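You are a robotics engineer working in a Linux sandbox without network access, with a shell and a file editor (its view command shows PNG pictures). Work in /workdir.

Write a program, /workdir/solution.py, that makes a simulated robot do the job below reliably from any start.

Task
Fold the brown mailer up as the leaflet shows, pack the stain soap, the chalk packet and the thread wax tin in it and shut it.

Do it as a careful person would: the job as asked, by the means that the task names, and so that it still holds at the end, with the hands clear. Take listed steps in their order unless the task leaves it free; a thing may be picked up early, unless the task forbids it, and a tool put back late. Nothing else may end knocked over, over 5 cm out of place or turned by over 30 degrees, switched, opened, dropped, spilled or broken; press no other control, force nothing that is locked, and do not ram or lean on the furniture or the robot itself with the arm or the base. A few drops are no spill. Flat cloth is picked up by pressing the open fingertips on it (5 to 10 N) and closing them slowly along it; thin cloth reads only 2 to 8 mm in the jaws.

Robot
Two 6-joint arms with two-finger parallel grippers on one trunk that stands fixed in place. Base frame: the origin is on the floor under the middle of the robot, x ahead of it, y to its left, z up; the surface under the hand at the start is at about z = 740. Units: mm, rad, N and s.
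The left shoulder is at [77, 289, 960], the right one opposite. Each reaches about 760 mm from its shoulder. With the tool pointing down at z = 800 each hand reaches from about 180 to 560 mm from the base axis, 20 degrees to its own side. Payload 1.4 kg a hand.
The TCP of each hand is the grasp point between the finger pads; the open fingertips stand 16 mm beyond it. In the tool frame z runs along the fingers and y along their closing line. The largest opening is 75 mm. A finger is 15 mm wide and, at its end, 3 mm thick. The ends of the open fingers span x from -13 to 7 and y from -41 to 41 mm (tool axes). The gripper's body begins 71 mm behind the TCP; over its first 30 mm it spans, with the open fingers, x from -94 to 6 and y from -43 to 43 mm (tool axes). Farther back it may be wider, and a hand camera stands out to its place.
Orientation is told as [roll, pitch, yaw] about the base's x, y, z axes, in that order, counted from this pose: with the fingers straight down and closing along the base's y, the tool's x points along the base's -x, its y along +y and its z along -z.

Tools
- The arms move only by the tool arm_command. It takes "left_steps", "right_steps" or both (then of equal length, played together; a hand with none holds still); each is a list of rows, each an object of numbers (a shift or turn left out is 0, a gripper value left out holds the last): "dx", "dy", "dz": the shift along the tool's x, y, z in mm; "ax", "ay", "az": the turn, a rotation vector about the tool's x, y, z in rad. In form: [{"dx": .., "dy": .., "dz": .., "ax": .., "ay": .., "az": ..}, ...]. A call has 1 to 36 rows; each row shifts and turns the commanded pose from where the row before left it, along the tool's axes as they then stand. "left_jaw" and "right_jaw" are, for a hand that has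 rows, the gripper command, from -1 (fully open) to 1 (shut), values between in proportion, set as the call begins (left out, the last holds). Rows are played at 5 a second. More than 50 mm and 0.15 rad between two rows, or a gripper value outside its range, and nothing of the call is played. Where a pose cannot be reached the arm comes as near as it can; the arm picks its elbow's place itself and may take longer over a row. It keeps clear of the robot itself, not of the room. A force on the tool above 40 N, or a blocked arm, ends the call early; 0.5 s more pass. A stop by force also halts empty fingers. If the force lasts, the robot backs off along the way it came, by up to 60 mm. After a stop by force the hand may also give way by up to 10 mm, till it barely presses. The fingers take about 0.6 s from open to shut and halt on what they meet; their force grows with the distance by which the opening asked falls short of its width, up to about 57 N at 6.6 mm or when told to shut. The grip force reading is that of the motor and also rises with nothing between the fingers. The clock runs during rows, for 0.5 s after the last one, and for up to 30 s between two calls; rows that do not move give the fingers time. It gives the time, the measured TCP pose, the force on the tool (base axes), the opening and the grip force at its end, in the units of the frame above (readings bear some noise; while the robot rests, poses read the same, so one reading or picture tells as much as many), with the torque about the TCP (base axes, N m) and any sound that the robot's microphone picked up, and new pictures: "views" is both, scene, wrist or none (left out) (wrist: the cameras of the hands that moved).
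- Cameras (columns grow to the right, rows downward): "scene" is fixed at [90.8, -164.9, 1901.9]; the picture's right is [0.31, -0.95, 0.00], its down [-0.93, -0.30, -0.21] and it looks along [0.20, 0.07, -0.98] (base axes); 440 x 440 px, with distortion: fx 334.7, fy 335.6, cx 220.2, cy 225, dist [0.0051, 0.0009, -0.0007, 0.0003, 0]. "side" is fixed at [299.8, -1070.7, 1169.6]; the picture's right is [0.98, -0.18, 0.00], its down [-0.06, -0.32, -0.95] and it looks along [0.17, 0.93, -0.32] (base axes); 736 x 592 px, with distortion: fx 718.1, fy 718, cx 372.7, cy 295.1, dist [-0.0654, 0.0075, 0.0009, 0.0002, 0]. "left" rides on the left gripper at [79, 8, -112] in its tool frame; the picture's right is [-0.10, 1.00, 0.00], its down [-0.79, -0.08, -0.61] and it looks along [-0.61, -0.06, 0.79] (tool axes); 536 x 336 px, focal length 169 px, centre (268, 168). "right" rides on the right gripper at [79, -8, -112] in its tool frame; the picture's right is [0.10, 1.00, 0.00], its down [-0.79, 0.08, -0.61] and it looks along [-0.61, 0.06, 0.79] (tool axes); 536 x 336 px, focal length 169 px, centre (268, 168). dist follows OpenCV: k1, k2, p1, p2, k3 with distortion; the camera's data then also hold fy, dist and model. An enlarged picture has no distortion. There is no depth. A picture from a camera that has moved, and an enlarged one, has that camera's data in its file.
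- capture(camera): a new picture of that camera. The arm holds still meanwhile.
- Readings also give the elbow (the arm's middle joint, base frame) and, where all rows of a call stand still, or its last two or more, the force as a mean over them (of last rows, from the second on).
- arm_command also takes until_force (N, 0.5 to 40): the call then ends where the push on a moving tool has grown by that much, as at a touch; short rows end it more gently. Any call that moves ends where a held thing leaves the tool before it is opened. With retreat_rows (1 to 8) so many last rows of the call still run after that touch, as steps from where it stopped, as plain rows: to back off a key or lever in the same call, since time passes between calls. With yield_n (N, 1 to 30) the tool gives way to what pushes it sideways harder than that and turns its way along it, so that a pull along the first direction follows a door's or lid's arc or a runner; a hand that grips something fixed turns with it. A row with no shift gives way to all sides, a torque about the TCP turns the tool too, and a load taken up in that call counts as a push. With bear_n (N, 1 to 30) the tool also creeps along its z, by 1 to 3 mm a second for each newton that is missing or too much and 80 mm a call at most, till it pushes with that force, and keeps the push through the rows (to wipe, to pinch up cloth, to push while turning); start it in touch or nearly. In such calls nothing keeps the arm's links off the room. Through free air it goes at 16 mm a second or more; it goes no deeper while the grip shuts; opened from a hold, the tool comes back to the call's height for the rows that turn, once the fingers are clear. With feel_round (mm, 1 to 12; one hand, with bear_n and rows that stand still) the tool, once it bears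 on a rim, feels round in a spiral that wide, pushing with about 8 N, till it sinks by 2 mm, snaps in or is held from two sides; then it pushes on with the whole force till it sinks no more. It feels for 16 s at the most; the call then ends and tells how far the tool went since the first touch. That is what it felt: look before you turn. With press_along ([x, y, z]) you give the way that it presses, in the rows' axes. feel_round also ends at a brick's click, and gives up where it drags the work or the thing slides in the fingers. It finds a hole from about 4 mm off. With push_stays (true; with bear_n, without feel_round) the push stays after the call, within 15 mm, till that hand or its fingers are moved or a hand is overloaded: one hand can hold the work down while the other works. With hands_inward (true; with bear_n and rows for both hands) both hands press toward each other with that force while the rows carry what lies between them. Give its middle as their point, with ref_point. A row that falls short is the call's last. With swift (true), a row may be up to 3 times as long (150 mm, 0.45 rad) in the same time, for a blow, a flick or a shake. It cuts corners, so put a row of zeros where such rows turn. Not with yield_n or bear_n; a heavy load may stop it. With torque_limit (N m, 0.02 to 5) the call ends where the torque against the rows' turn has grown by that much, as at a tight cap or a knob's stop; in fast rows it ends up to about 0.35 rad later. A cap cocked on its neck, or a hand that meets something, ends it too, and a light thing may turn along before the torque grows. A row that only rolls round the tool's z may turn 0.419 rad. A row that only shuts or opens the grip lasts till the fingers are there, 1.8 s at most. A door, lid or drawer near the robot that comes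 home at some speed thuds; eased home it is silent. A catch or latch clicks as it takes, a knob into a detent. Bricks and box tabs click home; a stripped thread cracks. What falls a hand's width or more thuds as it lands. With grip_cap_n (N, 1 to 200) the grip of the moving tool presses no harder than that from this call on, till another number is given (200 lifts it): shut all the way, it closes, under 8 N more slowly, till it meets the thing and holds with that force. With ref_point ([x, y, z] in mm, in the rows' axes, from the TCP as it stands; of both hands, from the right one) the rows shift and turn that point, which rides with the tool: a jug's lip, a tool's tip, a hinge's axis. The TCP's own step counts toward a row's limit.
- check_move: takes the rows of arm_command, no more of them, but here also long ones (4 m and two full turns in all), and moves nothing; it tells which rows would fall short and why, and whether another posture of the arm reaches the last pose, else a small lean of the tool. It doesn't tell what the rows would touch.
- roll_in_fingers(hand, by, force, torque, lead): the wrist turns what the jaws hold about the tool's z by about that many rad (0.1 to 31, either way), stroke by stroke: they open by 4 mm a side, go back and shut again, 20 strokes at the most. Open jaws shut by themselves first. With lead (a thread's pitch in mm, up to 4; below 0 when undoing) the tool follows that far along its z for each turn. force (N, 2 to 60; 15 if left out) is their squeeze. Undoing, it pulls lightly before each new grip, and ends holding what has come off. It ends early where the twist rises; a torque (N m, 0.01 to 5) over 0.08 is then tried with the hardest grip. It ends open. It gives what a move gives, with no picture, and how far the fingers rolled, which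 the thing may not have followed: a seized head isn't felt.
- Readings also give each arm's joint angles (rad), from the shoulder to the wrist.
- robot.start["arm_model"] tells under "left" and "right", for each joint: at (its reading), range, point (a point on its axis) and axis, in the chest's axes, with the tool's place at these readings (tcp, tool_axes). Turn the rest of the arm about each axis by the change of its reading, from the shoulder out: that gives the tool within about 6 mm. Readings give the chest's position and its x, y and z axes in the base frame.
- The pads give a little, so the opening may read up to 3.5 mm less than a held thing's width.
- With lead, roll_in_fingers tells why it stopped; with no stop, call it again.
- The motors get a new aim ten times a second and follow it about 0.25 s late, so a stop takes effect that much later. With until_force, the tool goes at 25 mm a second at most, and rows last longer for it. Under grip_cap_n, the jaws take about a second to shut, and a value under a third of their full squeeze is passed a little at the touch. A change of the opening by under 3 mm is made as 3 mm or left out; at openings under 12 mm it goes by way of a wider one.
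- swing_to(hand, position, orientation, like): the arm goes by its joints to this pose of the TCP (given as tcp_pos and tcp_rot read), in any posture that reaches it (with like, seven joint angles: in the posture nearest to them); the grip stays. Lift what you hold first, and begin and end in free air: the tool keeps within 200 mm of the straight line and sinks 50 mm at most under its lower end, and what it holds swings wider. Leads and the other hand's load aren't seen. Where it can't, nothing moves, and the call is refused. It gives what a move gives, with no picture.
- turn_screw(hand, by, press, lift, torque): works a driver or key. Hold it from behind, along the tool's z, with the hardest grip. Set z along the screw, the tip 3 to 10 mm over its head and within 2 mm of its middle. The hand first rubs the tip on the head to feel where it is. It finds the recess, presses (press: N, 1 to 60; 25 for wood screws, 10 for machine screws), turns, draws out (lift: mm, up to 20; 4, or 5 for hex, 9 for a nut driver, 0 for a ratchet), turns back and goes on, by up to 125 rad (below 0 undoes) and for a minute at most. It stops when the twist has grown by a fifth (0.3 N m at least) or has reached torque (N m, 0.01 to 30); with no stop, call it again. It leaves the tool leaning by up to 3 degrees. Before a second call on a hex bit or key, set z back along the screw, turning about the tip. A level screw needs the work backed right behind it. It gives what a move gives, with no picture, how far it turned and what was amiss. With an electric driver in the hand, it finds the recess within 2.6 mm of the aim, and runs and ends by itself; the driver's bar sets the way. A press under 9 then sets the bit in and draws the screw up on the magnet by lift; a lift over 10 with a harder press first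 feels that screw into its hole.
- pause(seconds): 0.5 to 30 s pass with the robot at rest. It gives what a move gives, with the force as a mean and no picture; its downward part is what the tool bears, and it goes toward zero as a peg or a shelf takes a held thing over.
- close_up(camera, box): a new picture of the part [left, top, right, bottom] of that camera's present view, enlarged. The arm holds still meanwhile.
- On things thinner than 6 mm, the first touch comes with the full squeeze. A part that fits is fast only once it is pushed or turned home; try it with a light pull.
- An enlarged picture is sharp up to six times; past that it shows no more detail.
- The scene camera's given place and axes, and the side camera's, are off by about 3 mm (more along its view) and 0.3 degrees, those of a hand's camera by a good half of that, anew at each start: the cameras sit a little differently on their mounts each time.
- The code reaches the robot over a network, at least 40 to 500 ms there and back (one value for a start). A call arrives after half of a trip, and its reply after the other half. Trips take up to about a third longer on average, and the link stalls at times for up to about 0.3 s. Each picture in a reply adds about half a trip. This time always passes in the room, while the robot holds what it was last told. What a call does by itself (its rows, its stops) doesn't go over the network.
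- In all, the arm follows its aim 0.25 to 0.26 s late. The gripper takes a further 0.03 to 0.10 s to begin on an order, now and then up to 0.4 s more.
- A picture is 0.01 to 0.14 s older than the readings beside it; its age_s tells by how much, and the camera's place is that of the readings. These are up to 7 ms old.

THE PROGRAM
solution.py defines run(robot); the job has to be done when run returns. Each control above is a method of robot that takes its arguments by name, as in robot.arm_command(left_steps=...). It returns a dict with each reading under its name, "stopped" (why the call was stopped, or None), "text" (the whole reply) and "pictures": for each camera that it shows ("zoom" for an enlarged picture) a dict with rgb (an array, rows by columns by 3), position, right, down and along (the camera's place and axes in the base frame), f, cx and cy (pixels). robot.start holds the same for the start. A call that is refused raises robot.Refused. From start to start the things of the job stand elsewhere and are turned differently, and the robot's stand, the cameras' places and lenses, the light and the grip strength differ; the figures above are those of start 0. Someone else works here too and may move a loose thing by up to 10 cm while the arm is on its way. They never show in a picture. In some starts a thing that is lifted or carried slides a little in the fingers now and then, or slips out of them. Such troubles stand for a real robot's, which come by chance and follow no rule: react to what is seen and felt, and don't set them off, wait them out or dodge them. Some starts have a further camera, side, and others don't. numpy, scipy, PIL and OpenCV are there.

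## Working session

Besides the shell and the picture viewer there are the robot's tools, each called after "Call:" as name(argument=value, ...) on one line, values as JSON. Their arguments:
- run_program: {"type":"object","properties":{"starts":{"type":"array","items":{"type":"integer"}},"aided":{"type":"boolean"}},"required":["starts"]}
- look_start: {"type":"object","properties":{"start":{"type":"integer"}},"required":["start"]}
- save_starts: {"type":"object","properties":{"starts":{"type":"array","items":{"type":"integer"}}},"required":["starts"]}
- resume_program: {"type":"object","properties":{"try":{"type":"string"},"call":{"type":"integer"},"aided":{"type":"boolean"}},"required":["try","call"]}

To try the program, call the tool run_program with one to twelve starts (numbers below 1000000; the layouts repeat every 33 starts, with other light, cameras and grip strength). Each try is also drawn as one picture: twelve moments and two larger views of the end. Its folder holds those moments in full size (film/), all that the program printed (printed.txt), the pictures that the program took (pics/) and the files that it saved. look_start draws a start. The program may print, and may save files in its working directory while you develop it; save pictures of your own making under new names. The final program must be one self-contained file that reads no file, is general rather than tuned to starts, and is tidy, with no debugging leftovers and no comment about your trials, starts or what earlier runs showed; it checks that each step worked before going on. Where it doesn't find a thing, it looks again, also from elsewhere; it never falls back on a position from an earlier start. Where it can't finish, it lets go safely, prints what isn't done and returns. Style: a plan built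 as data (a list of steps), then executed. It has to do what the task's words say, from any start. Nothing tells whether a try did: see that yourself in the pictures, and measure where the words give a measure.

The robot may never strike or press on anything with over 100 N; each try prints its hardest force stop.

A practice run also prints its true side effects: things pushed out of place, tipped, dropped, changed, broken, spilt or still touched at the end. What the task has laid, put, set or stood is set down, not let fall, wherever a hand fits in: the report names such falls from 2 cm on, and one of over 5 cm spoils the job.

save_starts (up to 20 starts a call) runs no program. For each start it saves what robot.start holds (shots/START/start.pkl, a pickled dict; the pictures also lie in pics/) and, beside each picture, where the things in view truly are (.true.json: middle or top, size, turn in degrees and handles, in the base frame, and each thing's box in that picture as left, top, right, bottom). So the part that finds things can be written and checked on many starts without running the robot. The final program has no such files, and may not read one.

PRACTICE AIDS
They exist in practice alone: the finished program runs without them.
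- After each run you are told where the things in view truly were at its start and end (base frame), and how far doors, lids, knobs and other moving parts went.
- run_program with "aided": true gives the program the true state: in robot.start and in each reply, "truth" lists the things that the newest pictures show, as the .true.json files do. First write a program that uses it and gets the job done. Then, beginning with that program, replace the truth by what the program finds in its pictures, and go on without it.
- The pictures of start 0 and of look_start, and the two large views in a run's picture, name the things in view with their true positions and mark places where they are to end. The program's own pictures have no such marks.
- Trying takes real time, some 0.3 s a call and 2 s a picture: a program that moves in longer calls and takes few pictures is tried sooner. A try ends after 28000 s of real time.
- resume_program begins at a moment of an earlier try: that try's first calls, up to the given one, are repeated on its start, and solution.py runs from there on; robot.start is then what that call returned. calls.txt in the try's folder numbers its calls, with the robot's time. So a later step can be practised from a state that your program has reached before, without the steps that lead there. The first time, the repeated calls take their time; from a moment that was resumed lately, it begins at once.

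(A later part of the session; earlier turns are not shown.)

```bash
cd /workdir; sed -n 1,30p src/50_job.py; cat src/70_fold.py src/80_plan.py src/90_run.py
```

```text
# ---------------------------------------------------------------- ways to hold the hands

def facing(yaw, lean=0, towards=0):
    """A tool orientation: fingers down and turned by yaw, then leant so that the tips lead towards an azimuth."""
    return turn(turn(Z, towards) @ -Y, lean) @ turn(Z, yaw) @ DOWN


def pointing(lean_x, lean_y, camera):
    """A tool orientation whose tips lead by these angles along x and y, with the hand's camera towards a direction."""
    z = unit((np.tan(np.radians(lean_x)), np.tan(np.radians(lean_y)), -1))
    y = unit(np.cross(z, camera))
    return np.c_[np.cross(y, z), y, z]


def side(hand):
    """The sign of the mailer's x on a hand's side, once the mailer faces the robot."""
    return 1 if hand == "right" else -1


def other(hand):
    return HANDS[hand == "left"]


def leaning(hand, outward, backward, camera=-90):
    """`pointing` as the right hand would, with the camera towards an azimuth; the left hand's is the mirror image."""
    return pointing(side(hand) * outward, backward, turn(Z, camera) @ X * (side(hand), 1, 1))




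# ---- folding. A crease keeps about six tenths of the angle that it is bent to, so each is bent well beyond its aim.

def fold_front(work):
    """Lift the front wall by its edge, get a fingertip under it and bend it far over."""
    body, hand, x, finger = work.body, "right", 42, vec(0, -15, 0)
    work.hold("left", (-12, 28), pointing(14, -25, -X), 25)
    steep, slant = pointing(-5, 6, -X), pointing(-8, 25, -X)

    def edge(angle, across, inward, off=0):
        return work.against("front", (x, -132 - off, 0), {"front": angle}, steep, finger, across, inward)

    def face(angle, across=0, inward=0):
        depth, bend = np.interp(angle, (60, 90), (8, 14)), np.radians(min(angle - 65, 0))
        spot = (x, depth * np.cos(bend) - 130.5, depth * np.sin(bend))
        return work.against("front", spot, {"front": angle}, slant, finger, across, inward)

    body.travel({hand: [work.tip((x, -145, 80), steep, finger)]}, jaws={hand: 30})
    if work.catch(hand, (x, -130.5), Y, steep, finger):
        body.move({hand: [work.tip((x, -131, 0), steep, finger, (0, 9, -4))]})
        body.move({hand: [edge(4, 2, 9), edge(14, 3, 9), edge(30, 4, 7)]}, 2)
        body.move({hand: [edge(30, 0, 0), edge(5, 0, 0, 10)]}, 8)
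    body.move({hand: [work.tip((x, -138, 0), slant, finger, -2 * Z), face(6, 0, 1), face(8, 1.5, 5), face(20, 4, 5),
                      face(35, 4.5, 3)]}, 3)
    body.move({hand: [face(a, 4.3, 2.5) for a in range(48, 149, 10)]}, 8)
    body.robot.pause(seconds=15)
    body.move({hand: [face(a) for a in range(140, 59, -10)]}, 10)
    work.shape["front"] = 83
    for h in (hand, "left"):
        work.withdraw(h)


def raise_back(work):
    """Lift the tuck's edge, get a fingertip under it and raise tuck, lid and back wall together."""
    body, hand, x, finger, steep = work.body, "left", -10, vec(5, 20, 0), pointing(28, -10, -X)

    def edge(back, lid, across, inward, off=0):
        angles = {"back": back, "lid": lid, "tuck": min(lid / 3, 6)}
        return work.against("tuck", (x, 313 + off, 0), angles, steep, finger, across, inward)

    def slant(back):
        return pointing(*along(back, [(0, 28, -30), (40, 27, -30), (80, 25, -35), (140, 25, -15)]), -X)

    def face(back, across=0, inward=0, depth=32):
        angles = {"back": back, "lid": np.interp(back, (0, 14, 26, 40, 140), (10, 25, 40, 45, 46)), "tuck": 3}
        bend = np.radians(min(sum(angles.values()) - 60, 0))
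        spot = (x, 313 - depth * np.cos(bend), depth * np.sin(bend))
        return work.against("tuck", spot, angles, slant(back), finger, across, inward)

    body.travel({hand: [work.tip((x, 335, 80), steep, finger)]}, jaws={hand: 40})
    work.hold("right", (0, -12), pointing(0, 25, -Y), 25)
    if work.catch(hand, (x, 313), -Y, steep, finger):
        body.move({hand: [edge(0, 0, -4, 8), edge(0, 0, -1, 8)]})
        body.move({hand: [edge(*row) for row in ((1, 1, 0.5, 7), (3, 3, 1, 7), (6, 6, 1.2, 7), (10, 11, 1.5, 7),
                                                 (12, 15, 1.3, 6.5), (11, 27, 1.3, 6.5), (10, 38, 1.3, 6.5))]}, 5)
        body.move({hand: [edge(10, 38, 0, 2), edge(6, 28, 0, 1, 3), edge(2, 16, 0, 0, 8), edge(0, 4, 0, 0, 15)]}, 10)
    work.shape["lid"] = 10
    work.withdraw("right")
    work.hold("right", (215, 0), pointing(0, 32, -Y))
    body.move({hand: [work.tip((x, 325, 5), slant(0), finger), work.tip((x, 300, 3), slant(0), finger, -2 * Y)]}, 8)
    body.move({hand: [face(a, 1.3, np.interp(a, (2, 20), (2, 0.3))) for a in (2, *range(5, 41, 5))]}, 10)
    body.move({hand: [face(a, 1.3, 0.3) for a in range(45, 101, 5)]}, 15)
    body.move({hand: [face(a) for a in range(95, 34, -10)] + [face(35, depth=-25), face(30, depth=-45)]})
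    work.shape.update(back=46, lid=22, tuck=1)
    body.travel({hand: [work.tip((-120, 320, 190), pointing(20, -20, -X))]})
    work.withdraw("right")


def fold_back(work):
    """Bend the raised back wall far over, pushing on the lid just above it."""
    body, hand, first = work.body, "left", work.shape["back"]

    def face(back, across=0, inward=0, off=2, height=38):
        r = pointing(*along(back, [(45, 38, -62), (145, 20, -15)]), -X)
        return work.against("lid", (20, 130 + height, -off), {"back": back, "lid": 22}, r, across=across, inward=inward)

    work.hold("right", (215, 0), pointing(0, 32, -Y))
    body.travel({hand: [work.tip((-120, 320, 190), pointing(20, -20, -X)), work.tip((0, 260, 125), pointing(33, -45, -X))]},
                jaws={hand: 0})
    body.move({hand: [face(first - 10, off=30, height=50), face(first - 8, off=10)]}, 30)
    body.move({hand: [face(a, np.interp(a - first, (0, 40), (0.5, 2.7)), 1) for a in spaced(first, 152, 10)]}, 10)
    body.robot.pause(seconds=15)
    body.move({hand: [face(a) for a in range(145, 64, -10)]
               + [face(65, off=30, height=40), work.tip((-20, 220, 140), pointing(33, -35, -X))]}, 20)
    work.shape.update(back=83, lid=24)
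    body.travel({hand: [work.tip((-200, 260, 200), pointing(10, -5, -X))]})
    work.withdraw("right")


def place_mailer(work):
    """Take the mailer by its front wall and slide it to where it faces the robot."""
    body, hand, goal = work.body, "left", working_place(work.table)
    spot, r = work.panel("front")((-45, -100, 1.5)), pointing(12, 90 - work.shape["front"], -X)
    body.travel({hand: [work.tip((-205, -20, 215), r), work.tip(spot - 90 * r[:, 2], r)]}, jaws={hand: 44})
    body.follow(hand, [work.tip(spot - back * r[:, 2], r) for back in (45, 15, 0)], 15)
    body.grip(hand, 0, rest=5, grip_cap_n=25)
    if not 0.8 < work.arms[hand].width < 6:
        raise Failed("the front wall is not between the fingers")
    waypoints = []
    for work.box in slide_path(work.box, goal, wrap(goal.yaw - work.box.yaw)):
        waypoints.append(work.tip(spot, r, force=-2 * Z))
    body.move({hand: waypoints}, 12)
    work.withdraw(hand, 70, 44)
    body.move({hand: [work.tip((-170, -85, 150), r)]})
    work.look()
    if np.linalg.norm(work.box.p - goal.p) > 25 or abs(wrap(work.box.yaw - goal.yaw)) > 6:
        raise Failed("the mailer does not face the robot")


# an ear's angle, and the hand's lean and camera for it
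EAR_HANDS = {"back": [(-6, -48, -2, -80), (35, -48, 15, -105), (80, -46, 32, -130), (145, -45, 40, -150)],
             "front": [(-6, -28, 24, -160), (35, -30, 22, -165), (80, -35, 12, -160), (145, -42, 2, -168)]}


def fold_ear(work, hand, wall):
    """Sweep an ear in, pushing low down so that its wall is not tipped."""
    body, s, name = work.body, side(hand), f"{hand} {wall} ear"
    spot = (144 * s, 75.5) if wall == "back" else (147 * s, -75.5)

    def face(angle, across=0, off=6):
        return work.against(name, (*spot, -off), {name: angle}, leaning(hand, *along(angle, EAR_HANDS[wall])), across=across)

    first = work.shape[name]
    start = face(first, off=20)
    body.move({hand: [start.shifted(work.box.r @ (50 * s, 0, 25))]}, 40, jaws={hand: 0})
    body.follow(hand, [start, face(first, off=13), face(first, 0.3)]
                + [face(a, np.interp(a, (40, 110), (1.2, 1.6))) for a in spaced(first + 12, 150, 10.5)])
    end = face(75, off=22)
    body.move({hand: [face(a) for a in range(150, 79, -10)] + [end, end.shifted(-50 * end.pose.r[:, 2])]}, 15)
    work.shape[name] = 82


def fold_ears(work, hand):
    s, holder = side(hand), other(hand)
    work.hold(holder, (-155 * s, -10), leaning(hand, 31, 7, -60))
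    for wall, gate in (("back", work.tip((260 * s, -20, 120), leaning(hand, -40, 0))),
                       ("front", work.tip((200 * s, -90, 120), leaning(hand, -25, 22, -150)))):
        work.body.travel({hand: [gate]}, jaws={hand: 0})
        fold_ear(work, hand, wall)
    work.body.travel({hand: [work.tip((260 * s, -20, 140), leaning(hand, -31, 7, -120))]})
    work.withdraw(holder)


def stand_back_wall(work, hand, forces):
    """Stand the back wall upright by pressing one of its ears down, till something clicks. Returns the way out again."""
    body, s, slant, first = work.body, side(hand), leaning(hand, -22, 28, -170), work.shape["back"]

    def ear(back, force=0, above=0):
        return work.tip(work.panel(f"{hand} back ear", {"back": back})((145 * s, 118.5 + above, 1.5)), slant, force=-force * Z)

    gate, clicks = work.tip((190 * s, -20, 130), slant), body.clicks
    body.travel({hand: [gate, ear(first, above=35)]}, jaws={hand: 0})
    body.follow(hand, [ear(first, above=20), ear(first, above=10)])
    for force in forces:
        body.move({hand: [ear(np.interp(force, (0, 5), (first, 92)), force)]}, 3, rest=1)
        if body.clicks > clicks:
            break
    return {hand: [ear(90), ear(90, above=25), gate]}


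def open_lid(work):
    """Bend the lid back out of the way."""
    body, first = work.body, work.shape["lid"]

    def face(lid, force=0, off=3):
        r = pointing(-20, np.interp(lid, (-50, 25), (48, 56)), -Y)
        return work.against("lid", (40, 240, CARD + off), {"lid": lid}, r, across=-force)

    gate, way_out = work.tip((170, -30, 170), pointing(-20, 48, -Y)), stand_back_wall(work, "left", (0, 14))
    work.shape["back"] = 90
    body.travel({"right": [gate, face(first, off=45)]}, jaws={"right": 0})
    body.follow("right", [face(first, off=15)] + [face(a, 1.3) for a in spaced(first - 8, -35, 10)], 15)
    body.move({"right": [face(a, off=8) for a in range(-35, 16, 10)] + [face(20, off=30), gate]}, 20)
    body.move(way_out)
    work.shape.update(back=82, lid=-6)


def roll_side(work, hand):
    """Raise a side flap, curl it over the ears, squeeze it shut low down and press its tabs home with the palm."""
    body, s, arm = work.body, side(hand), work.arms[hand]
    finger, steep = vec(0, -20 * s, 0), leaning(hand, -10, 3)

    def flap(outer, curl):
        return {f"{hand} outer": outer, f"{hand} top": curl / 2, f"{hand} inner": curl / 2}

    def edge(outer, curl, across, inward, off=0):
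        return work.against(f"{hand} inner", (s * (246 + off), -8, 0), flap(outer, curl), steep, finger, across, inward)

    def face(outer, curl):
        y, *lean = along(outer + curl, [(20, -10, -38, 5), (60, -10, -35.3, 15), (140, 12, -30, 42)])
        return work.against(f"{hand} inner", (234 * s, y, outer / 12 - 12), flap(outer, curl), leaning(hand, *lean), across=1.3)

    def astride(x, z, opening, lean=0, force=0):
        return work.tip((s * x, 15, z), leaning(hand, lean, 43), (0, s * opening / 2, 0), -force * Z)

    def palm(force):
        return work.tip((100 * s, -47, 73), leaning(hand, 0, 43), (6, 0, -87), -force * Z)

    work.pinch_front(other(hand), 20)
    body.travel({hand: [work.tip((270 * s, -8, 70), steep, finger)]}, jaws={hand: 40})
    if work.catch(hand, (246 * s, -8), -s * X, steep, finger):
        body.move({hand: [edge(0, 0, -4, 8), edge(0, 0, -1, 8)]})
        body.move({hand: [edge(*row) for row in ((1, 2, 0.5, 7), (3, 6, 1, 7), (6, 12, 1.3, 6.5), (9, 22, 1.5, 6),
                                                 (11, 35, 1.5, 5.5), (12, 50, 1.5, 5))]}, 4)
        body.move({hand: [edge(12, 50, 0, 1.5), edge(7, 36, 0, 0.5, 3), edge(3, 22, 0, 0, 10), edge(0, 15, 0, 0, 25)]}, 10)
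    low = leaning(hand, -38, 5)
    body.move({hand: [work.tip((275 * s, -10, 15), low)]}, 15, jaws={hand: 0})
    body.follow(hand, [work.tip((255 * s, -10, 5), low), work.tip((238 * s, -10, 5), low, force=-s * X)])
    body.follow(hand, [face(*row) for row in ((8, 22), (18, 28), (30, 33), (45, 38), (60, 42), (75, 46), (88, 52))])
    for opening in (24, 48, 68):
        body.move({hand: [astride(64, 117, opening, -28, 1)]}, 10, jaws={hand: opening})
    for row in ((54, 104, 68, -25, 2), (48, 90, 66, -23, 3), (47, 74, 64, -20, 4), (53, 59, 56, -16, 4)):
        body.follow(hand, [astride(*row)], jaws={hand: row[2]})
    body.clicks = 0
    for row in ((62, 46, 46, -10, 3), (64, 34, 44, -4, 2), (66, 27, 41, -2, 2)):
        body.follow(hand, [astride(*row)], jaws={hand: row[2]})
    body.move({hand: [astride(78, 25, 28)]}, jaws={hand: 28}, rest=2)
    body.move({hand: [astride(94, 23, 9)]}, 6, jaws={hand: 0}, rest=5)
    if not 6 < arm.width < 12:
        raise Failed(f"the {hand} side wall does not fold shut")
    body.grip(hand, 9, rest=5)
    body.move({hand: [palm(6), palm(20)]}, 6, rest=2)
    work.withdraw(other(hand), 60, 44)
    if not body.clicks:
        body.move(stand_back_wall(work, other(hand), (0, 1, 2, 3, 4, 5, 7, 9, 12)))
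    for force in (23, 26, 29):
        if np.linalg.norm(arm.force) < 31:
            body.move({hand: [palm(force)]}, 6, rest=2)
    work.withdraw(hand, 80, 44)
    if not body.clicks:
        raise Failed(f"the {hand} side wall's tabs have not clicked home")
    work.latched.add(hand)
    work.shape.update(flap(90, 180), **{f"{hand} front ear": 90, f"{hand} back ear": 90}, front=89, back=89)


def hold_lid(work, hand, lid):
    """Pinch the lid across the tuck's crease, set it at an angle and press the mailer on the table by it."""
    body, s, first = work.body, side(hand), work.shape["lid"]

    def at(angle, back=0, force=0):
        pose = work.panel("lid", {"lid": angle})
        r = turn(X, max(angle, 2)) @ leaning(hand, -42, 0, 0)
        return work.tip(pose((s * (45 + back), 240 + back, 1.5)), r, force=-force * Z)

    away = at(lid, 70).shifted(work.box.r @ (60 * s, -20, 0))
    body.travel({hand: [away, at(first, 68)]}, jaws={hand: 75})
    body.follow(hand, [at(first, back) for back in (55, 25, 0)], 15)
    body.move({hand: [at(lid)]}, 4, jaws={hand: 0}, rest=3)
    if not 0.8 < work.arms[hand].width < 6:
        raise Failed("the lid is not between the fingers")
    body.move({hand: [at(lid, force=8)]})
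    return {hand: [at(lid - 5, 68), away]}


def fold_wing(work, hand):
    """Sweep a wing in with shut fingertips, then pinch it against the lid."""
    body, s, name, lid = work.body, side(hand), f"{hand} wing", 6

    def face(angle, opening=0, force=0, off=2):
        r = pointing(-55 * s, np.interp(angle, (0, 60, 130), (6, 4, -2)), Z)
        finger = (0, -np.sign(r[1, 1]) * opening / 2, 0)
        return work.against(name, (136 * s, 202.6, -off), {name: angle, "lid": lid}, r, finger, force)

    first, gate = work.shape[name], work.tip((230 * s, 0, 170), pointing(-45 * s, 5, Z))
    start = face(first, off=22)
    way_out = hold_lid(work, other(hand), lid)
    body.travel({hand: [gate, start.shifted(work.box.r @ (50 * s, 0, 10))]}, jaws={hand: 0})
    body.follow(hand, [start, face(first, off=10), face(first, 0, 1)] + [face(a, 0, 2.5) for a in spaced(first, 75, 15)[1:]])
    for opening in (20, 40, 58):
        body.move({hand: [face(75, opening, 2.5)]}, jaws={hand: opening})
    for angle, opening in ((90, 56), (105, 50), (120, 42), (135, 35), (150, 27)):
        body.follow(hand, [face(angle, opening, 2.5 * np.sin(np.radians(angle)))], jaws={hand: opening})
    body.move({hand: [face(166, 12, off=0)]}, jaws={hand: 12}, rest=5)
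    for angle, opening in ((150, 30), (130, 44), (105, 58)):
        body.move({hand: [face(angle, opening, off=4)]}, jaws={hand: opening})
    end = face(85, 58, off=10)
    body.move({hand: [end, end.shifted(work.box.r @ (70 * s, -10, 20))]})
    work.shape.update({name: 92, "lid": 2})
    body.travel({hand: [gate]})
    body.move({other(hand): [Waypoint(work.arms[other(hand)].goal)]})
    body.grip(other(hand), 60)
    body.move(way_out)


def hold_side(work, hand):
    """Press the mailer on the table by the top of a side wall, clear of the lid's way."""
    s, r = side(hand), leaning(hand, -36, 5)
    top = vec(102 * s, 0, 72)
    work.body.travel({hand: [work.tip((220 * s, -30, 170), r), work.tip(top + (25 * s, 0, 45), r)]}, jaws={hand: 0})
    work.body.follow(hand, [work.tip(top + height * Z, r) for height in (25, 14, 6)])
    work.body.move({hand: [work.tip(top, r), work.tip(top, r, force=-18 * Z)]}, 5)


def fold_tuck(work, hand):
    """Pinch the tuck from above and turn it to a right angle."""
    body, first = work.body, work.shape["lid"]

    def pinch(lid, tuck, height=30, torque=0):
        pose = work.panel("tuck", {"lid": lid, "tuck": tuck})
        way = work.tip(pose((45 * side(hand), 250 + height, 1.5)), pose.r @ turn(X, -90) @ leaning(hand, -15, 0, 0))
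        return Waypoint(way.pose, torque=work.box.r @ X * torque)

    astride = [pinch(first, 30, height).shifted(work.box.r @ (0, 12, 5)) for height in (100, 80, 55, 32)]
    body.travel({hand: [work.tip((200 * side(hand), -10, 250), leaning(hand, -20, 35, -60)), astride[0]]}, jaws={hand: 70})
    body.follow(hand, astride[1:])
    body.move({hand: [pinch(first, 30)]}, jaws={hand: 0}, rest=3)
    if not 0.8 < work.arms[hand].width < 6:
        raise Failed("the tuck is not between the fingers")
    body.move({hand: [pinch(np.interp(t, (30, 100), (first, -20)), t, torque=250) for t in range(40, 101, 10)]})
    body.move({hand: [pinch(np.interp(t, (50, 100), (first, -20)), t) for t in range(100, 49, -10)]})
    body.grip(hand, 40)
    body.move({hand: [pinch(first, 50, 60), pinch(first, 50, 95)]})
    work.shape.update(lid=max(first, -2), tuck=42)


def shut_lid(work, hand):
    """Bring the lid down by its tuck, steer the tuck inside the front wall with a finger each side of its crease, and press."""
    body, depth = work.body, 39
    hold_side(work, other(hand))
    fold_tuck(work, hand)

    def push(lid, tuck, force=True, depth=depth, off=1, lean=None):
        pose = work.panel("tuck", {"lid": lid, "tuck": tuck})
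        across, bend = force * np.interp(tuck, (50, 100), (0, 240)) / depth, np.radians(tuck)
        down = (force * np.interp(lid, (-8, 30), (30, 210)) - across * (depth + 119 * np.cos(bend))) / (119 * np.sin(bend))
        return work.tip(pose((0, 250 + depth, -off)), leaning(hand, -15, lean or 23, 0), (0, 31 * side(hand), 0),
                        pose.r @ (0, max(down, -0.6 * across), across))

    def cage(lid, tuck):
        flap, cover = (work.panel(name, {"lid": lid, "tuck": tuck}) for name in ("tuck", "lid"))
        r = leaning(hand, -12, np.interp(lid, (26, 47, 68), (14, 22, 34)), 0)
        point, normal, closing = flap((0, 250 + depth, 0)), cover.r[:, 2], -side(hand) * r[:, 1]
        opening = (cover((0, 200, 0)) - point) @ normal / (closing @ normal)
        lever = cover.inverse()(point + opening * closing)[1] - 130.6
        force = 200 / depth * (flap.r[:, 2] - normal * 119 * np.cos(np.radians(tuck)) / lever)
        return work.tip(point, r, (0, side(hand) * opening / 2, 0), force), opening

    def top(lid, opening, lean, force):
        return work.against("lid", (0, 217, 0), {"lid": lid}, leaning(hand, -12, lean, 0), (0, -side(hand) * opening / 2, 0), force)

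    lid, tuck = work.shape["lid"], work.shape["tuck"] + 6
    body.move({hand: [push(lid, tuck, False, 80, 16, 38)]}, jaws={hand: 60})
    body.follow(hand, [push(lid, tuck, False, 60, 16, 33), push(lid, tuck, False, off=13, lean=26), push(lid, tuck, False, off=5)]
                + [push(*row) for row in ((2, 50), (5, 62), (9, 74), (14, 84), (20, 92), (26, 99))])
    for row in ((28, 100), (34, 105), (40, 110), (47, 114), (54, 117), (59, 117), (64, 116), (68, 113)):
        waypoint, opening = cage(*row)
        body.follow(hand, [waypoint], jaws={hand: opening})
    for row in ((69, 44, 30, 3.5), (70, 54, 22, 3.5), (71, 66, 20, 4)):
        body.move({hand: [top(*row)]}, jaws={hand: row[1]})
    body.follow(hand, [top(lid, 66, 20, 4.5) for lid in (76, 81, 86, 90)])
    body.move({hand: [top(90, 66, 20, 10)]}, rest=3)
    work.shape.update(lid=90, tuck=90)
    for h in (hand, other(hand)):
        work.withdraw(h, 70)


# ---------------------------------------------------------------- the plan
# A step's angles are the ranges in which its creases must be seen afterwards.

Step = namedtuple("Step", "name action arguments angles", defaults=((), {}))
UPRIGHT, SQUARE = (68, 102), (85, 103)

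PLAN = [
    Step("find the blank", survey),
    *[Step(f"calibrate the {h} arm", calibrate, (h, SIGHTS)) for h in HANDS],
    Step("clear the table round the blank", clear_table),
    Step("slide the blank within reach", slide_blank),
    *[Step(f"refine the {h} arm's calibration", calibrate, (h, CLOSE_SIGHTS)) for h in HANDS],
    Step("fold the front wall up", fold_front, (), {"front": UPRIGHT}),
    Step("raise the back wall", raise_back, (), {"back": (30, 102), "lid": (5, 45)}),
    Step("fold the back wall up", fold_back, (), {"back": UPRIGHT}),
    Step("turn the mailer to face the robot", place_mailer),
    *[Step(f"fold the {h} ears in", fold_ears, (h,), {f"{h} back ear": UPRIGHT, f"{h} front ear": UPRIGHT})
      for h in ("right", "left")],
    Step("bend the lid out of the way", open_lid, (), {"lid": (-30, 6)}),
    *[Step(f"roll the {h} side wall in", roll_side, (h,), {f"{h} outer": SQUARE}) for h in ("right", "left")],
    *[Step(f"pack the {item.name}", pack, (item,)) for item in ITEMS],
    *[Step(f"fold the {h} wing", fold_wing, (h,), {f"{h} wing": SQUARE}) for h in ("right", "left")],
    Step("fold the tuck and shut the lid", shut_lid, ("right",), {"lid": SQUARE, "tuck": (75, 115)}),
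]


def check(work, step):
    work.look(*step.angles)
    for name, (low, high) in step.angles.items():
        if not low <= work.shape[name] <= high:
            raise Failed(f"the crease of the {name} stands at {work.shape[name]:.0f} degrees")


def attempt(work, step):
    """Carry out one step and check it, beginning it anew after a trouble. Returns whether it was done."""
    for again in range(4):
        try:
            if again and work.table:
                work.look(*step.angles)
            step.action(work, *step.arguments)
            if step.angles:
                check(work, step)
            return True
        except (Failed, work.body.robot.Refused) as trouble:
            print(f"Trouble at '{step.name}': {trouble}.")
            work.let_go()
    return False


def run(robot):
    work = Work(robot)
    for index, step in enumerate(PLAN):
        if not attempt(work, step):
            print("Not done:", "; ".join(step.name for step in PLAN[index:]))
            return
    print("The mailer is folded, packed and shut.")
```

```bash
cd /workdir; cat src/30_vision.py src/32_shape.py src/35_find.py
```

```text
# ---------------------------------------------------------------- pictures

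class View:
    """A picture with its camera."""

    def __init__(self, picture, pose=None):
        self.rgb = picture["rgb"]
        self.focal = vec(picture["f"], picture.get("fy", picture["f"]))
        self.centre = vec(picture["cx"], picture["cy"]) - 0.5
        self.dist = picture.get("dist")
        u, _, v = np.linalg.svd(np.array([picture[k] for k in ("right", "down", "along")], float).T)
        self.pose = pose or Pose(picture["position"], u @ v)
        self.smooth = cv2.GaussianBlur(self.rgb.astype(np.float32), (0, 0), 0.7)

    def project(self, points, pose=None):
        d = (pose or self.pose).inverse()(points)
        xy = d[..., :2] / np.maximum(d[..., 2:], 1)
        if self.dist is not None:
            k1, k2, p1, p2, k3 = self.dist
            x, y = xy[..., 0], xy[..., 1]
            r2 = np.minimum(x * x + y * y, 2)
            k = 1 + k1 * r2 + k2 * r2 ** 2 + k3 * r2 ** 3
            xy = np.stack([x * k + 2 * p1 * x * y + p2 * (r2 + 2 * x * x),
                           y * k + p1 * (r2 + 2 * y * y) + 2 * p2 * x * y], -1)
        return xy * self.focal + self.centre

    def inside(self, uv, margin=4):
        h, w = self.rgb.shape[:2]
        return ((uv > margin) & (uv < vec(w, h) - 1 - margin)).all(-1)

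    def sample(self, uv, image=None):
        uv = uv.astype(np.float32)
        return cv2.remap(self.smooth if image is None else image, uv[..., 0], uv[..., 1], cv2.INTER_LINEAR)


def chroma(rgb):
    """Log ratios of red and of blue to green."""
    logs = np.log(rgb + 4.0)
    return logs[..., 0] - logs[..., 1], logs[..., 2] - logs[..., 1]


def is_card(rgb):
    red, blue = chroma(rgb)
    glare = np.clip((rgb[..., 1] - 200) / 400, 0, 0.11)
    return (red > -0.03) & (red < 0.36) & (blue < glare - 0.12) & (blue > -0.6) & (rgb[..., 1] > 28)


def is_cloth(rgb):
    red, blue = chroma(rgb)
    return (red < -0.25) & (blue < -0.1) & (red < blue)


class TableMap:
    """A picture laid out on a level plane; rows run along x and columns along y."""

    def __init__(self, view, height, cell, low=(60, -760), high=(1000, 760)):
        self.cell, self.low = cell, vec(*low)
        xs, ys = np.meshgrid(*(np.arange(a, b, cell) for a, b in zip(low, high)), indexing="ij")
        self.points = np.stack([xs, ys, np.full_like(xs, height)], -1).astype(float)
        uv = view.project(self.points)
        self.rgb, self.seen = view.sample(uv), view.inside(uv, 1)

    def cells(self, points):
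        """(column, row) of points."""
        return ((np.asarray(points)[..., :2] - self.low) / self.cell)[..., ::-1]


def corners(name, pose, height):
    return pose([(x, y, height) for x, y in PANELS[name][3]])


def search_mailer(view, near, angles, turning, reach):
    """The mailer's rough pose, within so many degrees and mm of another, and the share of it that is seen as card."""
    plan, eye = TableMap(view, TABLE + CARD, 5.0, near.p[:2] - 375 - reach, near.p[:2] + 376 + reach), view.pose.p
    evidence = (plan.seen * (is_card(plan.rgb) - 1.0 * is_cloth(plan.rgb))).astype(np.float32)
    best = (-np.inf, None, 0)
    for yaw in near.yaw + np.arange(-turning, turning + 1, 4):
        shape = np.zeros((151, 151), np.uint8)
        for name, pose in panel_poses(on_table(*near.p[:2], yaw), angles).items():
            rays = corners(name, pose, CARD) - eye
            shadow = eye + rays * (TABLE + CARD - eye[2]) / rays[:, 2:]
            cv2.fillPoly(shape, [np.round((plan.cells(shadow) - reach / plan.cell) * 16).astype(np.int32)], 1, shift=4)
        template = 2.0 * shape - cv2.dilate(shape, np.ones((9, 9), np.uint8))
        _, score, _, (col, row) = cv2.minMaxLoc(cv2.matchTemplate(evidence, template.astype(np.float32), cv2.TM_CCORR))
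        if score > best[0]:
            share = (evidence[row:row + 151, col:col + 151][shape > 0] > 0).mean()
            best = (score, on_table(*plan.points[row + 75, col + 75, :2], yaw), share)
    return best[1:]


def image_normals(view, points, normals, tangents):
    uv = view.project(points)
    t = view.project(points + tangents) - uv
    n = np.stack([-t[:, 1], t[:, 0]], 1) / (np.linalg.norm(t, axis=1)[:, None] + 1e-9)
    return uv, n * np.sign(((view.project(points + normals) - uv) * n).sum(1))[:, None]


def peak_offsets(strength, steps):
    """Place and height of each row's peak."""
    i = np.clip(strength.argmax(1), 1, strength.shape[1] - 2)
    a, b, c = (strength[np.arange(len(i)), i + k] for k in (-1, 0, 1))
    return steps[i] + (steps[1] - steps[0]) * np.clip(0.5 * (a - c) / np.minimum(a - 2 * b + c, -1e-3), -1, 1), b


def fit_to_blank(view, blank, reach, spread=(15, 0.1)):
    """Move the view's camera till the flat blank's rim lies on its picture.

    Returns the number of rim points that agree and the information matrix of the camera's pose.
    """
    points, normals = blank(BLANK_RIM[0]), BLANK_RIM[1] @ blank.r.T
    start, scale = view.pose, np.repeat(spread, 3)
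    for span in [r for r in (25, 18, 12, 8, 5, 3, 2, 2) if r <= reach]:
        uv, n = image_normals(view, points, normals, np.cross(normals, Z))
        steps = np.arange(-span - 3, span + 3.01, 0.5)
        profile = view.sample(uv[:, None] + steps[None, :, None] * n[:, None])
        border = is_card(profile[:, :-12]) & is_cloth(profile[:, 12:])
        offset, height = peak_offsets((profile[:, 5:-7, 0] - profile[:, 7:-5, 0]) * border, steps[6:-6])
        ok = (height > 5) & view.inside(uv) & (view.pose.inverse()(points)[:, 2] > 20)
        found = (uv + offset[:, None] * n)[ok]

        def misses(twist):
            pose = view.pose.nudged(twist)
            return np.r_[((view.project(points[ok], pose) - found) * n[ok]).sum(1), start.twist_to(pose) / scale]

        fit = least_squares(misses, np.zeros(6), loss="cauchy", f_scale=max(0.4, span / 5),
                            x_scale=np.repeat((300, 1), 3))
        view.pose = view.pose.nudged(fit.x)
    return int((np.abs(fit.fun[:-6]) < 0.6).sum()), fit.jac.T @ fit.jac


RIMS = {name: rim_samples(panel[3], 5) for name, panel in PANELS.items()}


def silhouette(view, poses):
    mask = np.zeros(view.rgb.shape[:2], np.uint8)
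    for name, pose in poses.items():
        for height in (0, CARD / 2, CARD):
            uv = np.clip(view.project(corners(name, pose, height)), -4000, 4000)
            cv2.fillPoly(mask, [np.round(uv * 16).astype(np.int32)], 1, shift=4)
    return mask


def outline_points(view, poses):
    """The points of the panels' rims that bound the mailer's picture: panel -> (points, picture normals)."""
    mask, found = silhouette(view, poses), {}
    for name, (points, normals) in RIMS.items():
        pose = poses[name]
        uv, n = image_normals(view, pose(points), normals @ pose.r.T, np.cross(normals, Z) @ pose.r.T)
        upper = view.project(pose(points + CARD * Z))
        top = ((upper - uv) * n).sum(1) > 0
        uv = np.where(top[:, None], upper, uv)
        free = view.inside(uv) & ~view.sample(uv[:, None] + vec(2.5, 5)[:, None] * n[:, None], mask).any(1)
        if free.any():
            found[name] = ((points + top[:, None] * CARD * Z)[free], n[free])
    return found


def border_offsets(view, uv, n, span):
    """How far along the normals card meets cloth, and where it does so at all."""
    steps = np.arange(-span - 3, span + 3.01, 0.5)
    profile = view.sample(uv[:, None] + steps[None, :, None] * n[:, None])
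    border = is_card(profile[:, :-12]) & is_cloth(profile[:, 12:])
    offset, height = peak_offsets((profile[:, 5:-7, 0] - profile[:, 7:-5, 0]) * border, steps[6:-6])
    return offset, (height > 5) & view.inside(uv)


def fit_mailer(view, box, angles, loose):
    """The pose near the given one at which the mailer's outline lies on the picture, its loose creases giving way."""
    def state(x):
        return on_table(*x[:3]), {**angles, **dict(zip(loose, x[3:]))}

    x = first = np.r_[box.p[:2], box.yaw, [angles.get(name, 0) for name in loose]]
    for span in (18, 12, 8, 5, 3, 2):
        rim = outline_points(view, panel_poses(*state(x)))
        n = np.concatenate([normals for _, normals in rim.values()])

        def places(x):
            poses = panel_poses(*state(x))
            return view.project(np.concatenate([poses[name](points) for name, (points, _) in rim.items()]))

        uv = places(x)
        offset, ok = border_offsets(view, uv, n, span)
        found = uv + offset[:, None] * n
        fit = least_squares(lambda x: np.r_[((places(x) - found) * n).sum(1)[ok], (x - first) / 20], x,
                            loss="cauchy", f_scale=max(0.5, span / 5), max_nfev=8)
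        x = fit.x
    return state(x)[0]


class Witness:
    """Judges how well a shape of the mailer explains one picture: by card and cloth, and by the panels' edges."""

    FLAT = np.zeros((500, 520), np.int8) - 1
    for number, panel in enumerate(PANELS.values()):
        cv2.fillPoly(FLAT, [np.round(np.array(panel[3]) + (260, 160)).astype(np.int32)], number)
    OWNER = np.concatenate([np.full(len(points[::2]), i) for i, (points, _) in enumerate(RIMS.values())])
    POINTS, NORMALS = (np.concatenate([rim[k][::2] for rim in RIMS.values()]) for k in (0, 1))

    def __init__(self, view, box, slack=3):
        self.view = view
        pixel = view.pose.inverse()(box.p + 50 * Z)[2] / view.focal[0]
        cloth = is_cloth(view.smooth)
        table = cv2.morphologyEx(cloth.astype(np.uint8), cv2.MORPH_OPEN, np.ones((5, 5)))
        if table.any():
            cv2.fillConvexPoly(table, cv2.convexHull(cv2.findNonZero(table)), 1)
        self.region = (table * is_card(view.smooth) - 1.0 * cloth).astype(np.float32) * pixel ** 2
        light = np.log(cv2.GaussianBlur(view.smooth[..., 0], (0, 0), 0.5 / pixel) + 30)
        dx, dy = (cv2.Sobel(light, cv2.CV_32F, *order, scale=1 / 8 / pixel) for order in ((1, 0), (0, 1)))
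        self.edges = []
        for angle in np.arange(12) * np.pi / 12:
            across, lengthwise = (np.abs(dx * np.cos(a) + dy * np.sin(a)) for a in (angle, angle + np.pi / 2))
            strength = np.clip((across - 0.5 * lengthwise) / 0.06, 0, 1).astype(np.float32)
            wide = cv2.dilate(strength, np.ones((int(slack / pixel) // 2 * 2 + 1,) * 2))
            self.edges.append(cv2.GaussianBlur(wide, (0, 0), slack / pixel / 2))
        self.edges = np.array(self.edges)

    def score(self, poses):
        view = self.view
        p, r = np.array([pose.p for pose in poses.values()]), np.array([pose.r for pose in poses.values()])
        points = np.einsum("nij,nj->ni", r[self.OWNER], self.POINTS + CARD / 2 * Z) + p[self.OWNER]
        tangents = np.einsum("nij,nj->ni", r[self.OWNER], np.cross(self.NORMALS, Z))
        eye = (view.pose.p - p)[:, None] @ r
        rays = (points - view.pose.p) @ r
        t = (CARD / 2 - eye[..., 2]) / (rays[..., 2] + 1e-9)
        cells = np.clip(eye[..., :2] + t[..., None] * rays[..., :2] + (260, 160), 0, (519, 499)).astype(int)
        hidden = ((self.FLAT[cells[..., 1], cells[..., 0]] == np.arange(len(p))[:, None]) & (t > 0) & (t < 0.994)).any(0)
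        uv = view.project(points)
        seen = view.inside(uv) & ~hidden
        du, dv = (view.project(points + tangents) - uv)[seen].T
        across = np.round(np.arctan2(du, -dv) * 12 / np.pi).astype(int) % 12
        edges = self.edges[across, *np.round(uv[seen]).astype(int).T[::-1]]
        return (edges - 0.45).sum() + self.region[silhouette(view, poses) > 0].sum() / 150


def fit_creases(witnesses, box, angles, loose):
    """The angles of the loose creases that best explain the pictures; of equally good ones, those nearest to the given."""
    def merit(trial):
        poses = panel_poses(box, trial)
        return sum(w.score(poses) for w in witnesses) - sum(min(abs(trial[n] - angles[n]), 40) for n in loose) / 12

    turns = [{name: 1} for name in loose] + [{PANELS[name][0]: 1, name: -1} for name in loose if PANELS[name][0] in loose]
    best = dict(angles)
    for steps in (np.arange(-120, 121, 5), np.arange(-15, 16, 2.5), np.arange(-3, 4)):
        for turning in turns:
            trials = [{**best, **{n: best[n] + step * sign for n, sign in turning.items()}} for step in steps]
            best = max((t for t in trials if all(-30 * (n in ("lid", "tuck")) - 3 <= t[n] <= 115 for n in turning)), key=merit, default=best)
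    return best


def item_from_outline(item, hull, eye, floor):
    """The pose of a thing whose picture, laid on the plane of its top, has this outline; and the error in size."""
    yaw = cv2.minAreaRect(hull.astype(np.float32))[2]
    spread = (eye[2] - floor) / (eye[2] - floor - item.height)
    fits = []
    for yaw in (yaw, yaw + 90):
        middle, error = np.zeros(2), 0
        for axis, size in zip(turn(Z, yaw)[:2, :2].T, (item.length, item.width)):
            low, high, foot = (hull @ axis).min(), (hull @ axis).max(), eye[:2] @ axis
            if foot < low:
                place, low = high - size / 2, foot + (low - foot) * spread
            elif foot > high:
                place, high = low + size / 2, foot + (high - foot) * spread
            else:
                place = (low + high) / 2
            middle, error = middle + place * axis, error + (high - low - size) ** 2
        fits.append((Pose((*middle, floor), turn(Z, yaw)), np.sqrt(error)))
    return min(fits, key=lambda fit: fit[1])


def find_item(view, item, low, high, floor=TABLE, tolerance=12):
    """The pose of a thing that lies flat between two corners, or None."""
    plan = TableMap(view, floor + item.height, 1.0, low, high)
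    red, blue = chroma(plan.rgb)
    mask = (red > item.red[0]) & (red < item.red[1]) & (blue > item.blue[0]) & (blue < item.blue[1]) & plan.seen
    mask = cv2.morphologyEx(mask.astype(np.uint8), cv2.MORPH_OPEN, np.ones((5, 5), np.uint8))
    mask = cv2.morphologyEx(mask, cv2.MORPH_CLOSE, np.ones((11, 11), np.uint8))
    white = (np.abs(red) < 0.1) & (np.abs(blue) < 0.12) & (plan.rgb[..., 1] > 140)
    found = [(None, tolerance)]
    for contour in cv2.findContours(mask, cv2.RETR_EXTERNAL, cv2.CHAIN_APPROX_SIMPLE)[0]:
        hull = cv2.convexHull(contour)
        ring = np.zeros_like(mask)
        if cv2.contourArea(hull) > 900 and white[cv2.polylines(ring, [hull], True, 1, 14) > mask].mean() < 0.35:
            found.append(item_from_outline(item, hull[:, 0, ::-1] + plan.low, view.pose.p, floor))
    return min(found, key=lambda fit: fit[1])[0]


class Table:
    """The cloth's extent, and how far each place is from the robot's column and from what stands at the back."""

    def __init__(self, view, blank):
        self.plan = plan = TableMap(view, TABLE, 5.0, (-100, -800), (1100, 800))
        cloth = is_cloth(plan.rgb) & plan.seen
        xs, ys = plan.points[cloth.sum(1) > 25, 0, 0], plan.points[0, cloth.sum(0) > 25, 1]
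        if not (len(xs) and len(ys)):
            raise Failed("the table is not in the picture")
        self.low, self.high = vec(xs[0], ys[0]), vec(xs[-1], ys[-1])
        card = cv2.dilate(view.sample(view.project(plan.points), silhouette(view, panel_poses(blank, {}))), np.ones((7, 7))) > 0
        behind = (plan.points[..., 0] > self.low[0] + 330) & (self.inset(plan.points) > 10)
        taken = cv2.morphologyEx((plan.seen & behind & ~cloth & ~card).astype(np.uint8), cv2.MORPH_OPEN, np.ones((4, 4)))
        _, labels, stats, _ = cv2.connectedComponentsWithStats(taken)
        taken = (taken > 0) & (stats[labels, cv2.CC_STAT_AREA] * plan.cell ** 2 > 6000)
        taken |= np.linalg.norm(plan.points[..., :2], axis=-1) < 100
        self.distances = cv2.distanceTransform((~taken).astype(np.uint8), cv2.DIST_L2, 5) * plan.cell

    def inset(self, points):
        """How far points lie inside the table's edges."""
        return np.minimum(points[..., :2] - self.low, self.high - points[..., :2]).min(-1)

    def room(self, points):
        cells = np.clip(np.round(self.plan.cells(points)), 0, np.array(self.distances.shape[::-1]) - 1).astype(int)
        return self.distances[cells[..., 1], cells[..., 0]]
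```

```bash
cd /workdir; cat src/60_items.py; cat build.py; cat exp/all.py; cat exp/t1.py; cat lg.sh sm.sh; ls exp tools
```

```text
# ---- handling the things

GRASP_HEIGHT = 7


def spot_item(work, item):
    """Where a thing lies; if that is not known, look for it with all cameras, and with the hands moved about."""
    for sight, camera in product((WATCH, ASIDE, (330, 330, 980, 0, 15, 0)), CAMERAS):
        if work.places.get(item):
            return work.places[item]
        work.park(sight)
        work.places[item] = find_item(work.body.view(camera), item, work.table.low, work.table.high, tolerance=16)
    raise Failed(f"the {item.name} is not to be seen")


def glance(work, hand, item, near):
    """Look for a thing near a pose through a hand's camera."""
    work.places[item] = find_item(work.body.view(hand), item, near.p[:2] - 160, near.p[:2] + 160, tolerance=16)
    return work.places[item]


def neighbours(work, item):
    return [(i, pose) for i, pose in work.places.items() if pose and i != item]


def hand_for(pose):
    return "left" if pose.p[1] > 0 else "right"


def hover(grasp):
    return Waypoint(grasp.shifted(45 * Z - 55 * grasp.r[:, 2]))


def plan_grasp(work, item, pose, packing):
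    """The grasp across a thing's width: at its packing lean, or at any lean and a little askew. None if there is none."""
    if packing and pose.p[0] < 270:
        return None
    hand = hand_for(pose)
    arm, outward = work.arms[hand], azimuth(from_shoulder(hand, pose.p))
    if item.length == item.width:
        choices = [(abs(off) / 3, outward + off, 0) for off in (0, 30, -30, 60, -60)]
    else:
        quarters = (0, 90, 180, 270) if item.length < 60 else (0, 180)
        choices = [(abs(wrap(pose.yaw + quarter - outward)) / 10 + abs(skew), pose.yaw + quarter + skew, skew)
                   for quarter, skew in product(quarters, (0,) if packing else (0, 10, -10, 18, -18))]
    leans = [item.lean] if packing else [item.lean, -15, 0, 10, 20, 30, 41]
    for _, yaw, _, lean in sorted((cost + abs(lean - item.lean) / 8, yaw, skew, lean)
                                  for (cost, yaw, skew), lean in product(choices, leans)):
        grasp = Pose(pose.p + GRASP_HEIGHT * Z, facing(yaw, lean, yaw))
        fingers = grasp([(x, y, 0) for x in (-12, 6) for y in (-44, 44)])
        if all(gap_to(i, p, fingers).min() > 3 for i, p in neighbours(work, item)) \
                and min(arm.slack(grasp), arm.slack(hover(grasp).pose)) > 8:
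            return grasp
    return None


def pick(work, item, packing):
    """Take a thing after a last look through the hand's camera.

    Returns the hand and its pose in the thing's frame, or None if the thing does not lie as it was thought to.
    """
    hand, planned = hand_for(work.places[item]), plan_grasp(work, item, work.places[item], packing)
    work.park(hands=[other(hand)])
    work.body.travel({hand: [hover(planned)]}, jaws={hand: 75}, rest=1)
    pose = glance(work, hand, item, planned)
    grasp = pose and plan_grasp(work, item, pose, packing)
    if not grasp or np.linalg.norm(planned.twist_to(grasp) / np.repeat((25, 0.6), 3)) > 1:
        return None
    work.body.follow(hand, [Waypoint(grasp.shifted(up * Z - back * grasp.r[:, 2]))
                            for up, back in ((35, 20), (28, 5), (18, 0), (8, 0), (0, 0))])
    work.body.grip(hand, 0, rest=6, grip_cap_n=25)
    check_held(work, hand, item)
    return hand, Pose(GRASP_HEIGHT * Z, turn(Z, 90 - azimuth(grasp.r[:, 1])) @ grasp.r)


def check_held(work, hand, item):
    if not item.width - 6 < work.arms[hand].width < item.width + 20:
        work.places[item] = None
        raise Failed(f"the {item.name} is not between the fingers")


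def carry(work, hand, item, waypoints, step=25):
    for waypoint in waypoints:
        work.body.move({hand: [waypoint]}, step)
        check_held(work, hand, item)


def drag(work, item, swept):
    """Draw a thing that is too far off for a grasp towards the shoulder, with the fingertips on its top."""
    pose = work.places[item]
    hand = hand_for(pose)
    out = vec(*unit(from_shoulder(hand, pose.p)), 0)
    start = pose.p + item.height * Z - 8 * out
    way = pose.p - np.outer(range(0, 121, 20), out)
    for neighbour in [i for i, p in neighbours(work, item) if gap_to(i, p, way).min() < 55]:
        set_aside(work, neighbour, np.r_[swept, way + 25 * np.cross(out, Z), way - 25 * np.cross(out, Z)])
    lean = np.clip((np.linalg.norm(from_shoulder(hand, start)) - 400) / 5, 20, 58)
    r = turn(np.cross(out, Z), lean) @ facing(azimuth(out) - 90 * side(hand))
    work.body.travel({hand: [Waypoint(Pose(start + 30 * Z - 60 * r[:, 2], r))]}, jaws={hand: 0})
    work.body.follow(hand, [Waypoint(Pose(start + h * Z - b * r[:, 2], r)) for h, b in ((20, 20), (12, 5), (6, 0))])
    work.body.move({hand: [Waypoint(Pose(start, r), -5 * Z), Waypoint(Pose(start - 120 * out, r), -5 * Z - 3 * out)]}, 8)
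    work.withdraw(hand, 60)
    work.places[item] = None


def swept_points(work):
    """Points of the table that the mailer will pass over or stand on."""
    first, second = raising_place(work.table), working_place(work.table)
    poses = plan_slide(work.table, work.box, first)[::2] + slide_path(first, second, second.yaw - first.yaw)[::2]
    fingers = [first([(40, -160, 0), (-10, 350, 0)]), second([(-300, -10, 0), (300, -10, 0)])]
    return np.concatenate(fingers + [pose(np.r_[BLANK_RIM[0][::5], PRESS_SPOTS[::4]]) for pose in poses + [first, second]])


def waiting_place(work, item, hand, grip, swept):
    """A free place for a thing, where the hand that holds it can put it down and later take it for packing."""
    spots = np.array([(x, -side(hand) * y, TABLE) for x, y in product(range(290, 620, 15), range(290, 560, 15))])
    gaps = [np.linalg.norm(spots[:, None] - swept, axis=-1).min(1) - 75, work.table.room(spots) - 130,
            work.table.inset(spots) - 50, spots[:, 0] - work.table.low[0] - 85]
    gaps += [np.linalg.norm(spots - pose.p, axis=1) - 105 for _, pose in neighbours(work, item)]
    merit = np.minimum(np.min(gaps, 0), 15) - np.abs(np.linalg.norm(from_shoulder(hand, spots), axis=1) - 350) / 30 \
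        - np.linalg.norm(spots - work.places[item].p, axis=1) / 60
    for spot, askew in product(spots[np.argsort(-merit)[:60]], (0, 35, 60)):
        pose = on_table(*spot[:2], azimuth(from_shoulder(hand, spot)) + askew * side(hand))
        if work.arms[hand].slack(pose * grip) > 10 and plan_grasp(work, item, pose.shifted(-15 * X), True):
            return pose
    raise Failed(f"there is no free place for the {item.name}")


def set_aside(work, item, swept):
    """See to it that a thing lies clear of the swept points, where it can be taken for packing."""
    gap = 35
    for _ in range(7):
        pose = spot_item(work, item)
        if gap_to(item, pose, swept).min() > gap and plan_grasp(work, item, pose, True):
            return
        if plan_grasp(work, item, pose, False) is None:
            drag(work, item, swept)
        elif taken := pick(work, item, False):
            hand, grip = taken
            place = waiting_place(work, item, hand, grip, swept)
            down, held = Waypoint(place * grip), work.arms[hand].goal
            carry(work, hand, item, [Waypoint(held.shifted(24 * Z - 8 * held.r[:, 2])), down.shifted(28 * Z)])
            carry(work, hand, item, [down.shifted(6 * Z), Waypoint(down.pose, -3 * Z)], 6)
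            work.withdraw(hand, 70, 75)
            glance(work, hand, item, place)
            gap = 10
    raise Failed(f"the {item.name} does not get to a free place")


def clear_table(work):
    places = {item: spot_item(work, item) for item in ITEMS}
    swept = swept_points(work)
    for item in sorted(ITEMS, key=lambda i: np.linalg.norm(from_shoulder(hand_for(places[i]), places[i].p))):
        set_aside(work, item, swept)
    work.look()


def pack(work, item):
    """Set a thing on the mailer's floor; next to a side wall it goes down on its inner edge first."""
    for _ in range(4):
        set_aside(work, item, work.box(cuboid((-100, -60, 0), (100, 60, 0))))
        if taken := pick(work, item, True):
            break
    else:
        raise Failed(f"the {item.name} is not where a hand can take it")
    hand, grip = taken
    s, held = side(hand), work.arms[hand].goal
    flat = Pose((*item.spot, CARD), turn(Z, 90))
    down = Waypoint(work.box * hinge(flat.p + np.sign(item.roll) * item.width / 2 * X, Y, item.roll) * flat * grip)
    beside = Waypoint(work.box * Pose((215 * s, -45, 95), flat.r) * grip)
    above = Waypoint(work.box * Pose((item.spot[0], min(item.spot[1], -15), 95), flat.r) * grip)
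    carry(work, hand, item, [Waypoint(held.shifted(24 * Z)), beside, above, down.shifted(80 * Z)])
    work.body.follow(hand, [down.shifted(h * Z) for h in (65, 50, 36, 26, 14, 5)])
    check_held(work, hand, item)
    work.body.move({hand: [Waypoint(down.pose, -3 * Z)]}, 3, rest=1)
    work.body.move({hand: [down]})
    work.body.grip(hand, work.arms[hand].width + 11, grip_cap_n=200)
    work.body.move({hand: [down.shifted(25 * Z), down.shifted(90 * Z), above, beside]}, 15)
    work.places[item] = None
    work.look()
#!/usr/bin/env python3
"""build.py EXPERIMENT [CHECKPOINT.pkl]: assemble a development solution.py; build.py final: the program itself"""
import sys,glob,base64,zlib,pickle
src=''.join(open(f).read() for f in sorted(glob.glob('src/[1-9]*.py')))
state=None
if len(sys.argv)>2:
    raw=open(sys.argv[2],'rb').read(); state=base64.b64encode(zlib.compress(raw)).decode()
    print('try',sys.argv[2].split('/')[-2],'call',pickle.loads(raw)[0])
out=src if sys.argv[1]=='final' else src+open('exp/dev.py').read()+f'\nSTATE={state!r}\nSOURCE={src!r}\n'+open(f'exp/{sys.argv[1]}.py').read()
compile(out,'solution.py','exec'); open('solution.py','w').write(out)
def experiment(work,nxt):
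    steps(work,nxt)
FEED=False; STOP=False; SIDE=False
def experiment(work,nxt):
    body,hand=work.body,'right'
    work.hold("left", (-12, 28), pointing(14, -25, -X), 20); where(work,'left')
    for x,lx,lean,op,inw,dn in ((42,-5,6,30,9,4),(42,0,12,40,9,4),(42,0,20,40,9,4),(42,0,12,40,9,7),(42,0,12,40,12,6),(42,0,12,40,6,4),(42,-5,6,30,9,4)):
        finger=vec(0,-op/2,0); steep=pointing(lx,lean,-X)
        def edge(angle, across, inward, off=0):
            return work.against("front", (x, -132 - off, 0), {"front": angle}, steep, finger, across, inward)
        def W(): return work.where(hand,finger)
        body.travel({hand: [work.tip((x, -145, 50), steep, finger)]}, jaws={hand: op})
        ok=work.catch(hand, (x, -130.5), Y, steep, finger); out=[W()]
        body.move({hand: [work.tip((x, -131, 0), steep, finger, (0, inw, -dn))]}); out.append(W())
        body.move({hand: [edge(4, 1.5, inw)]}, 2); out.append(W())
        if out[-1][1]<-120: body.move({hand: [edge(10, 2, inw)]}, 2); out.append(W())
        log((x,lx,lean,op,inw,dn),ok,*out); truth(work,side=False)
        body.move({hand: [edge(10, 0, 0), edge(5, 0, 0, 15)]}, 8)
#!/bin/bash
# lg.sh [run]: the newest log, shortened
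cd /workdir; R=${1:-$(ls -dt runs/*/ | head -1)}; echo $R; sed -E -e 's/\| box/|/' -e 's/tilt 0 //' -e 's/ felt.*w / w /' -e 's/the commanded pose is now the measured one//' -e 's/ [LR][fb]e=(89|9[01])( |\([0-9]*\) )/ /g;s/ [LR][fb]e=(89|9[01]) / /g' -e 's/ [LR](outer|top|inner)=(8[6-9]|9[0-4])(\([0-9]*\))?//g' -e '/stopped in row [0-9]* \(.* hand\): the held thing left the tool; .\]/{/heard/!d}' ${NOITEM:+-e 's/ soap\(.*//'} $R/log.txt | cut -c1-${W:-190} | tail -${N:-100}
#!/bin/bash
# sm.sh PREFIX : troubles and last state of each try of a run
cd /workdir; for R in runs/${1:-$(ls -t runs | head -1 | cut -c1-3)}_*/; do echo "== $R $(grep -c . $R/log.txt) lines; $(tail -1 $R/printed.txt | cut -c1-60)"; N=999 ./lg.sh $R | grep -E "TROUBLE|GAVE|Error|END|force" | sed -e 's/<run_path>.Failed: //' | cut -c1-170; NOITEM=1 N=400 ./lg.sh $R | grep -E "^\[" | tail -1; done
exp:
all.py
dev.py
fed.py
t1.py
t2.py
trac.py

tools:
ck.py
col.pkl
fit.py
fitcol.py
fitcol2.py
geo.py
leaf.py
looks.py
maps.py
o1.py
o2.py
o3.py
o4.py
o5.py
o6.py
off.py
spheres.pkl
t1.py
t_items.py
t_table.py
watch.py
```

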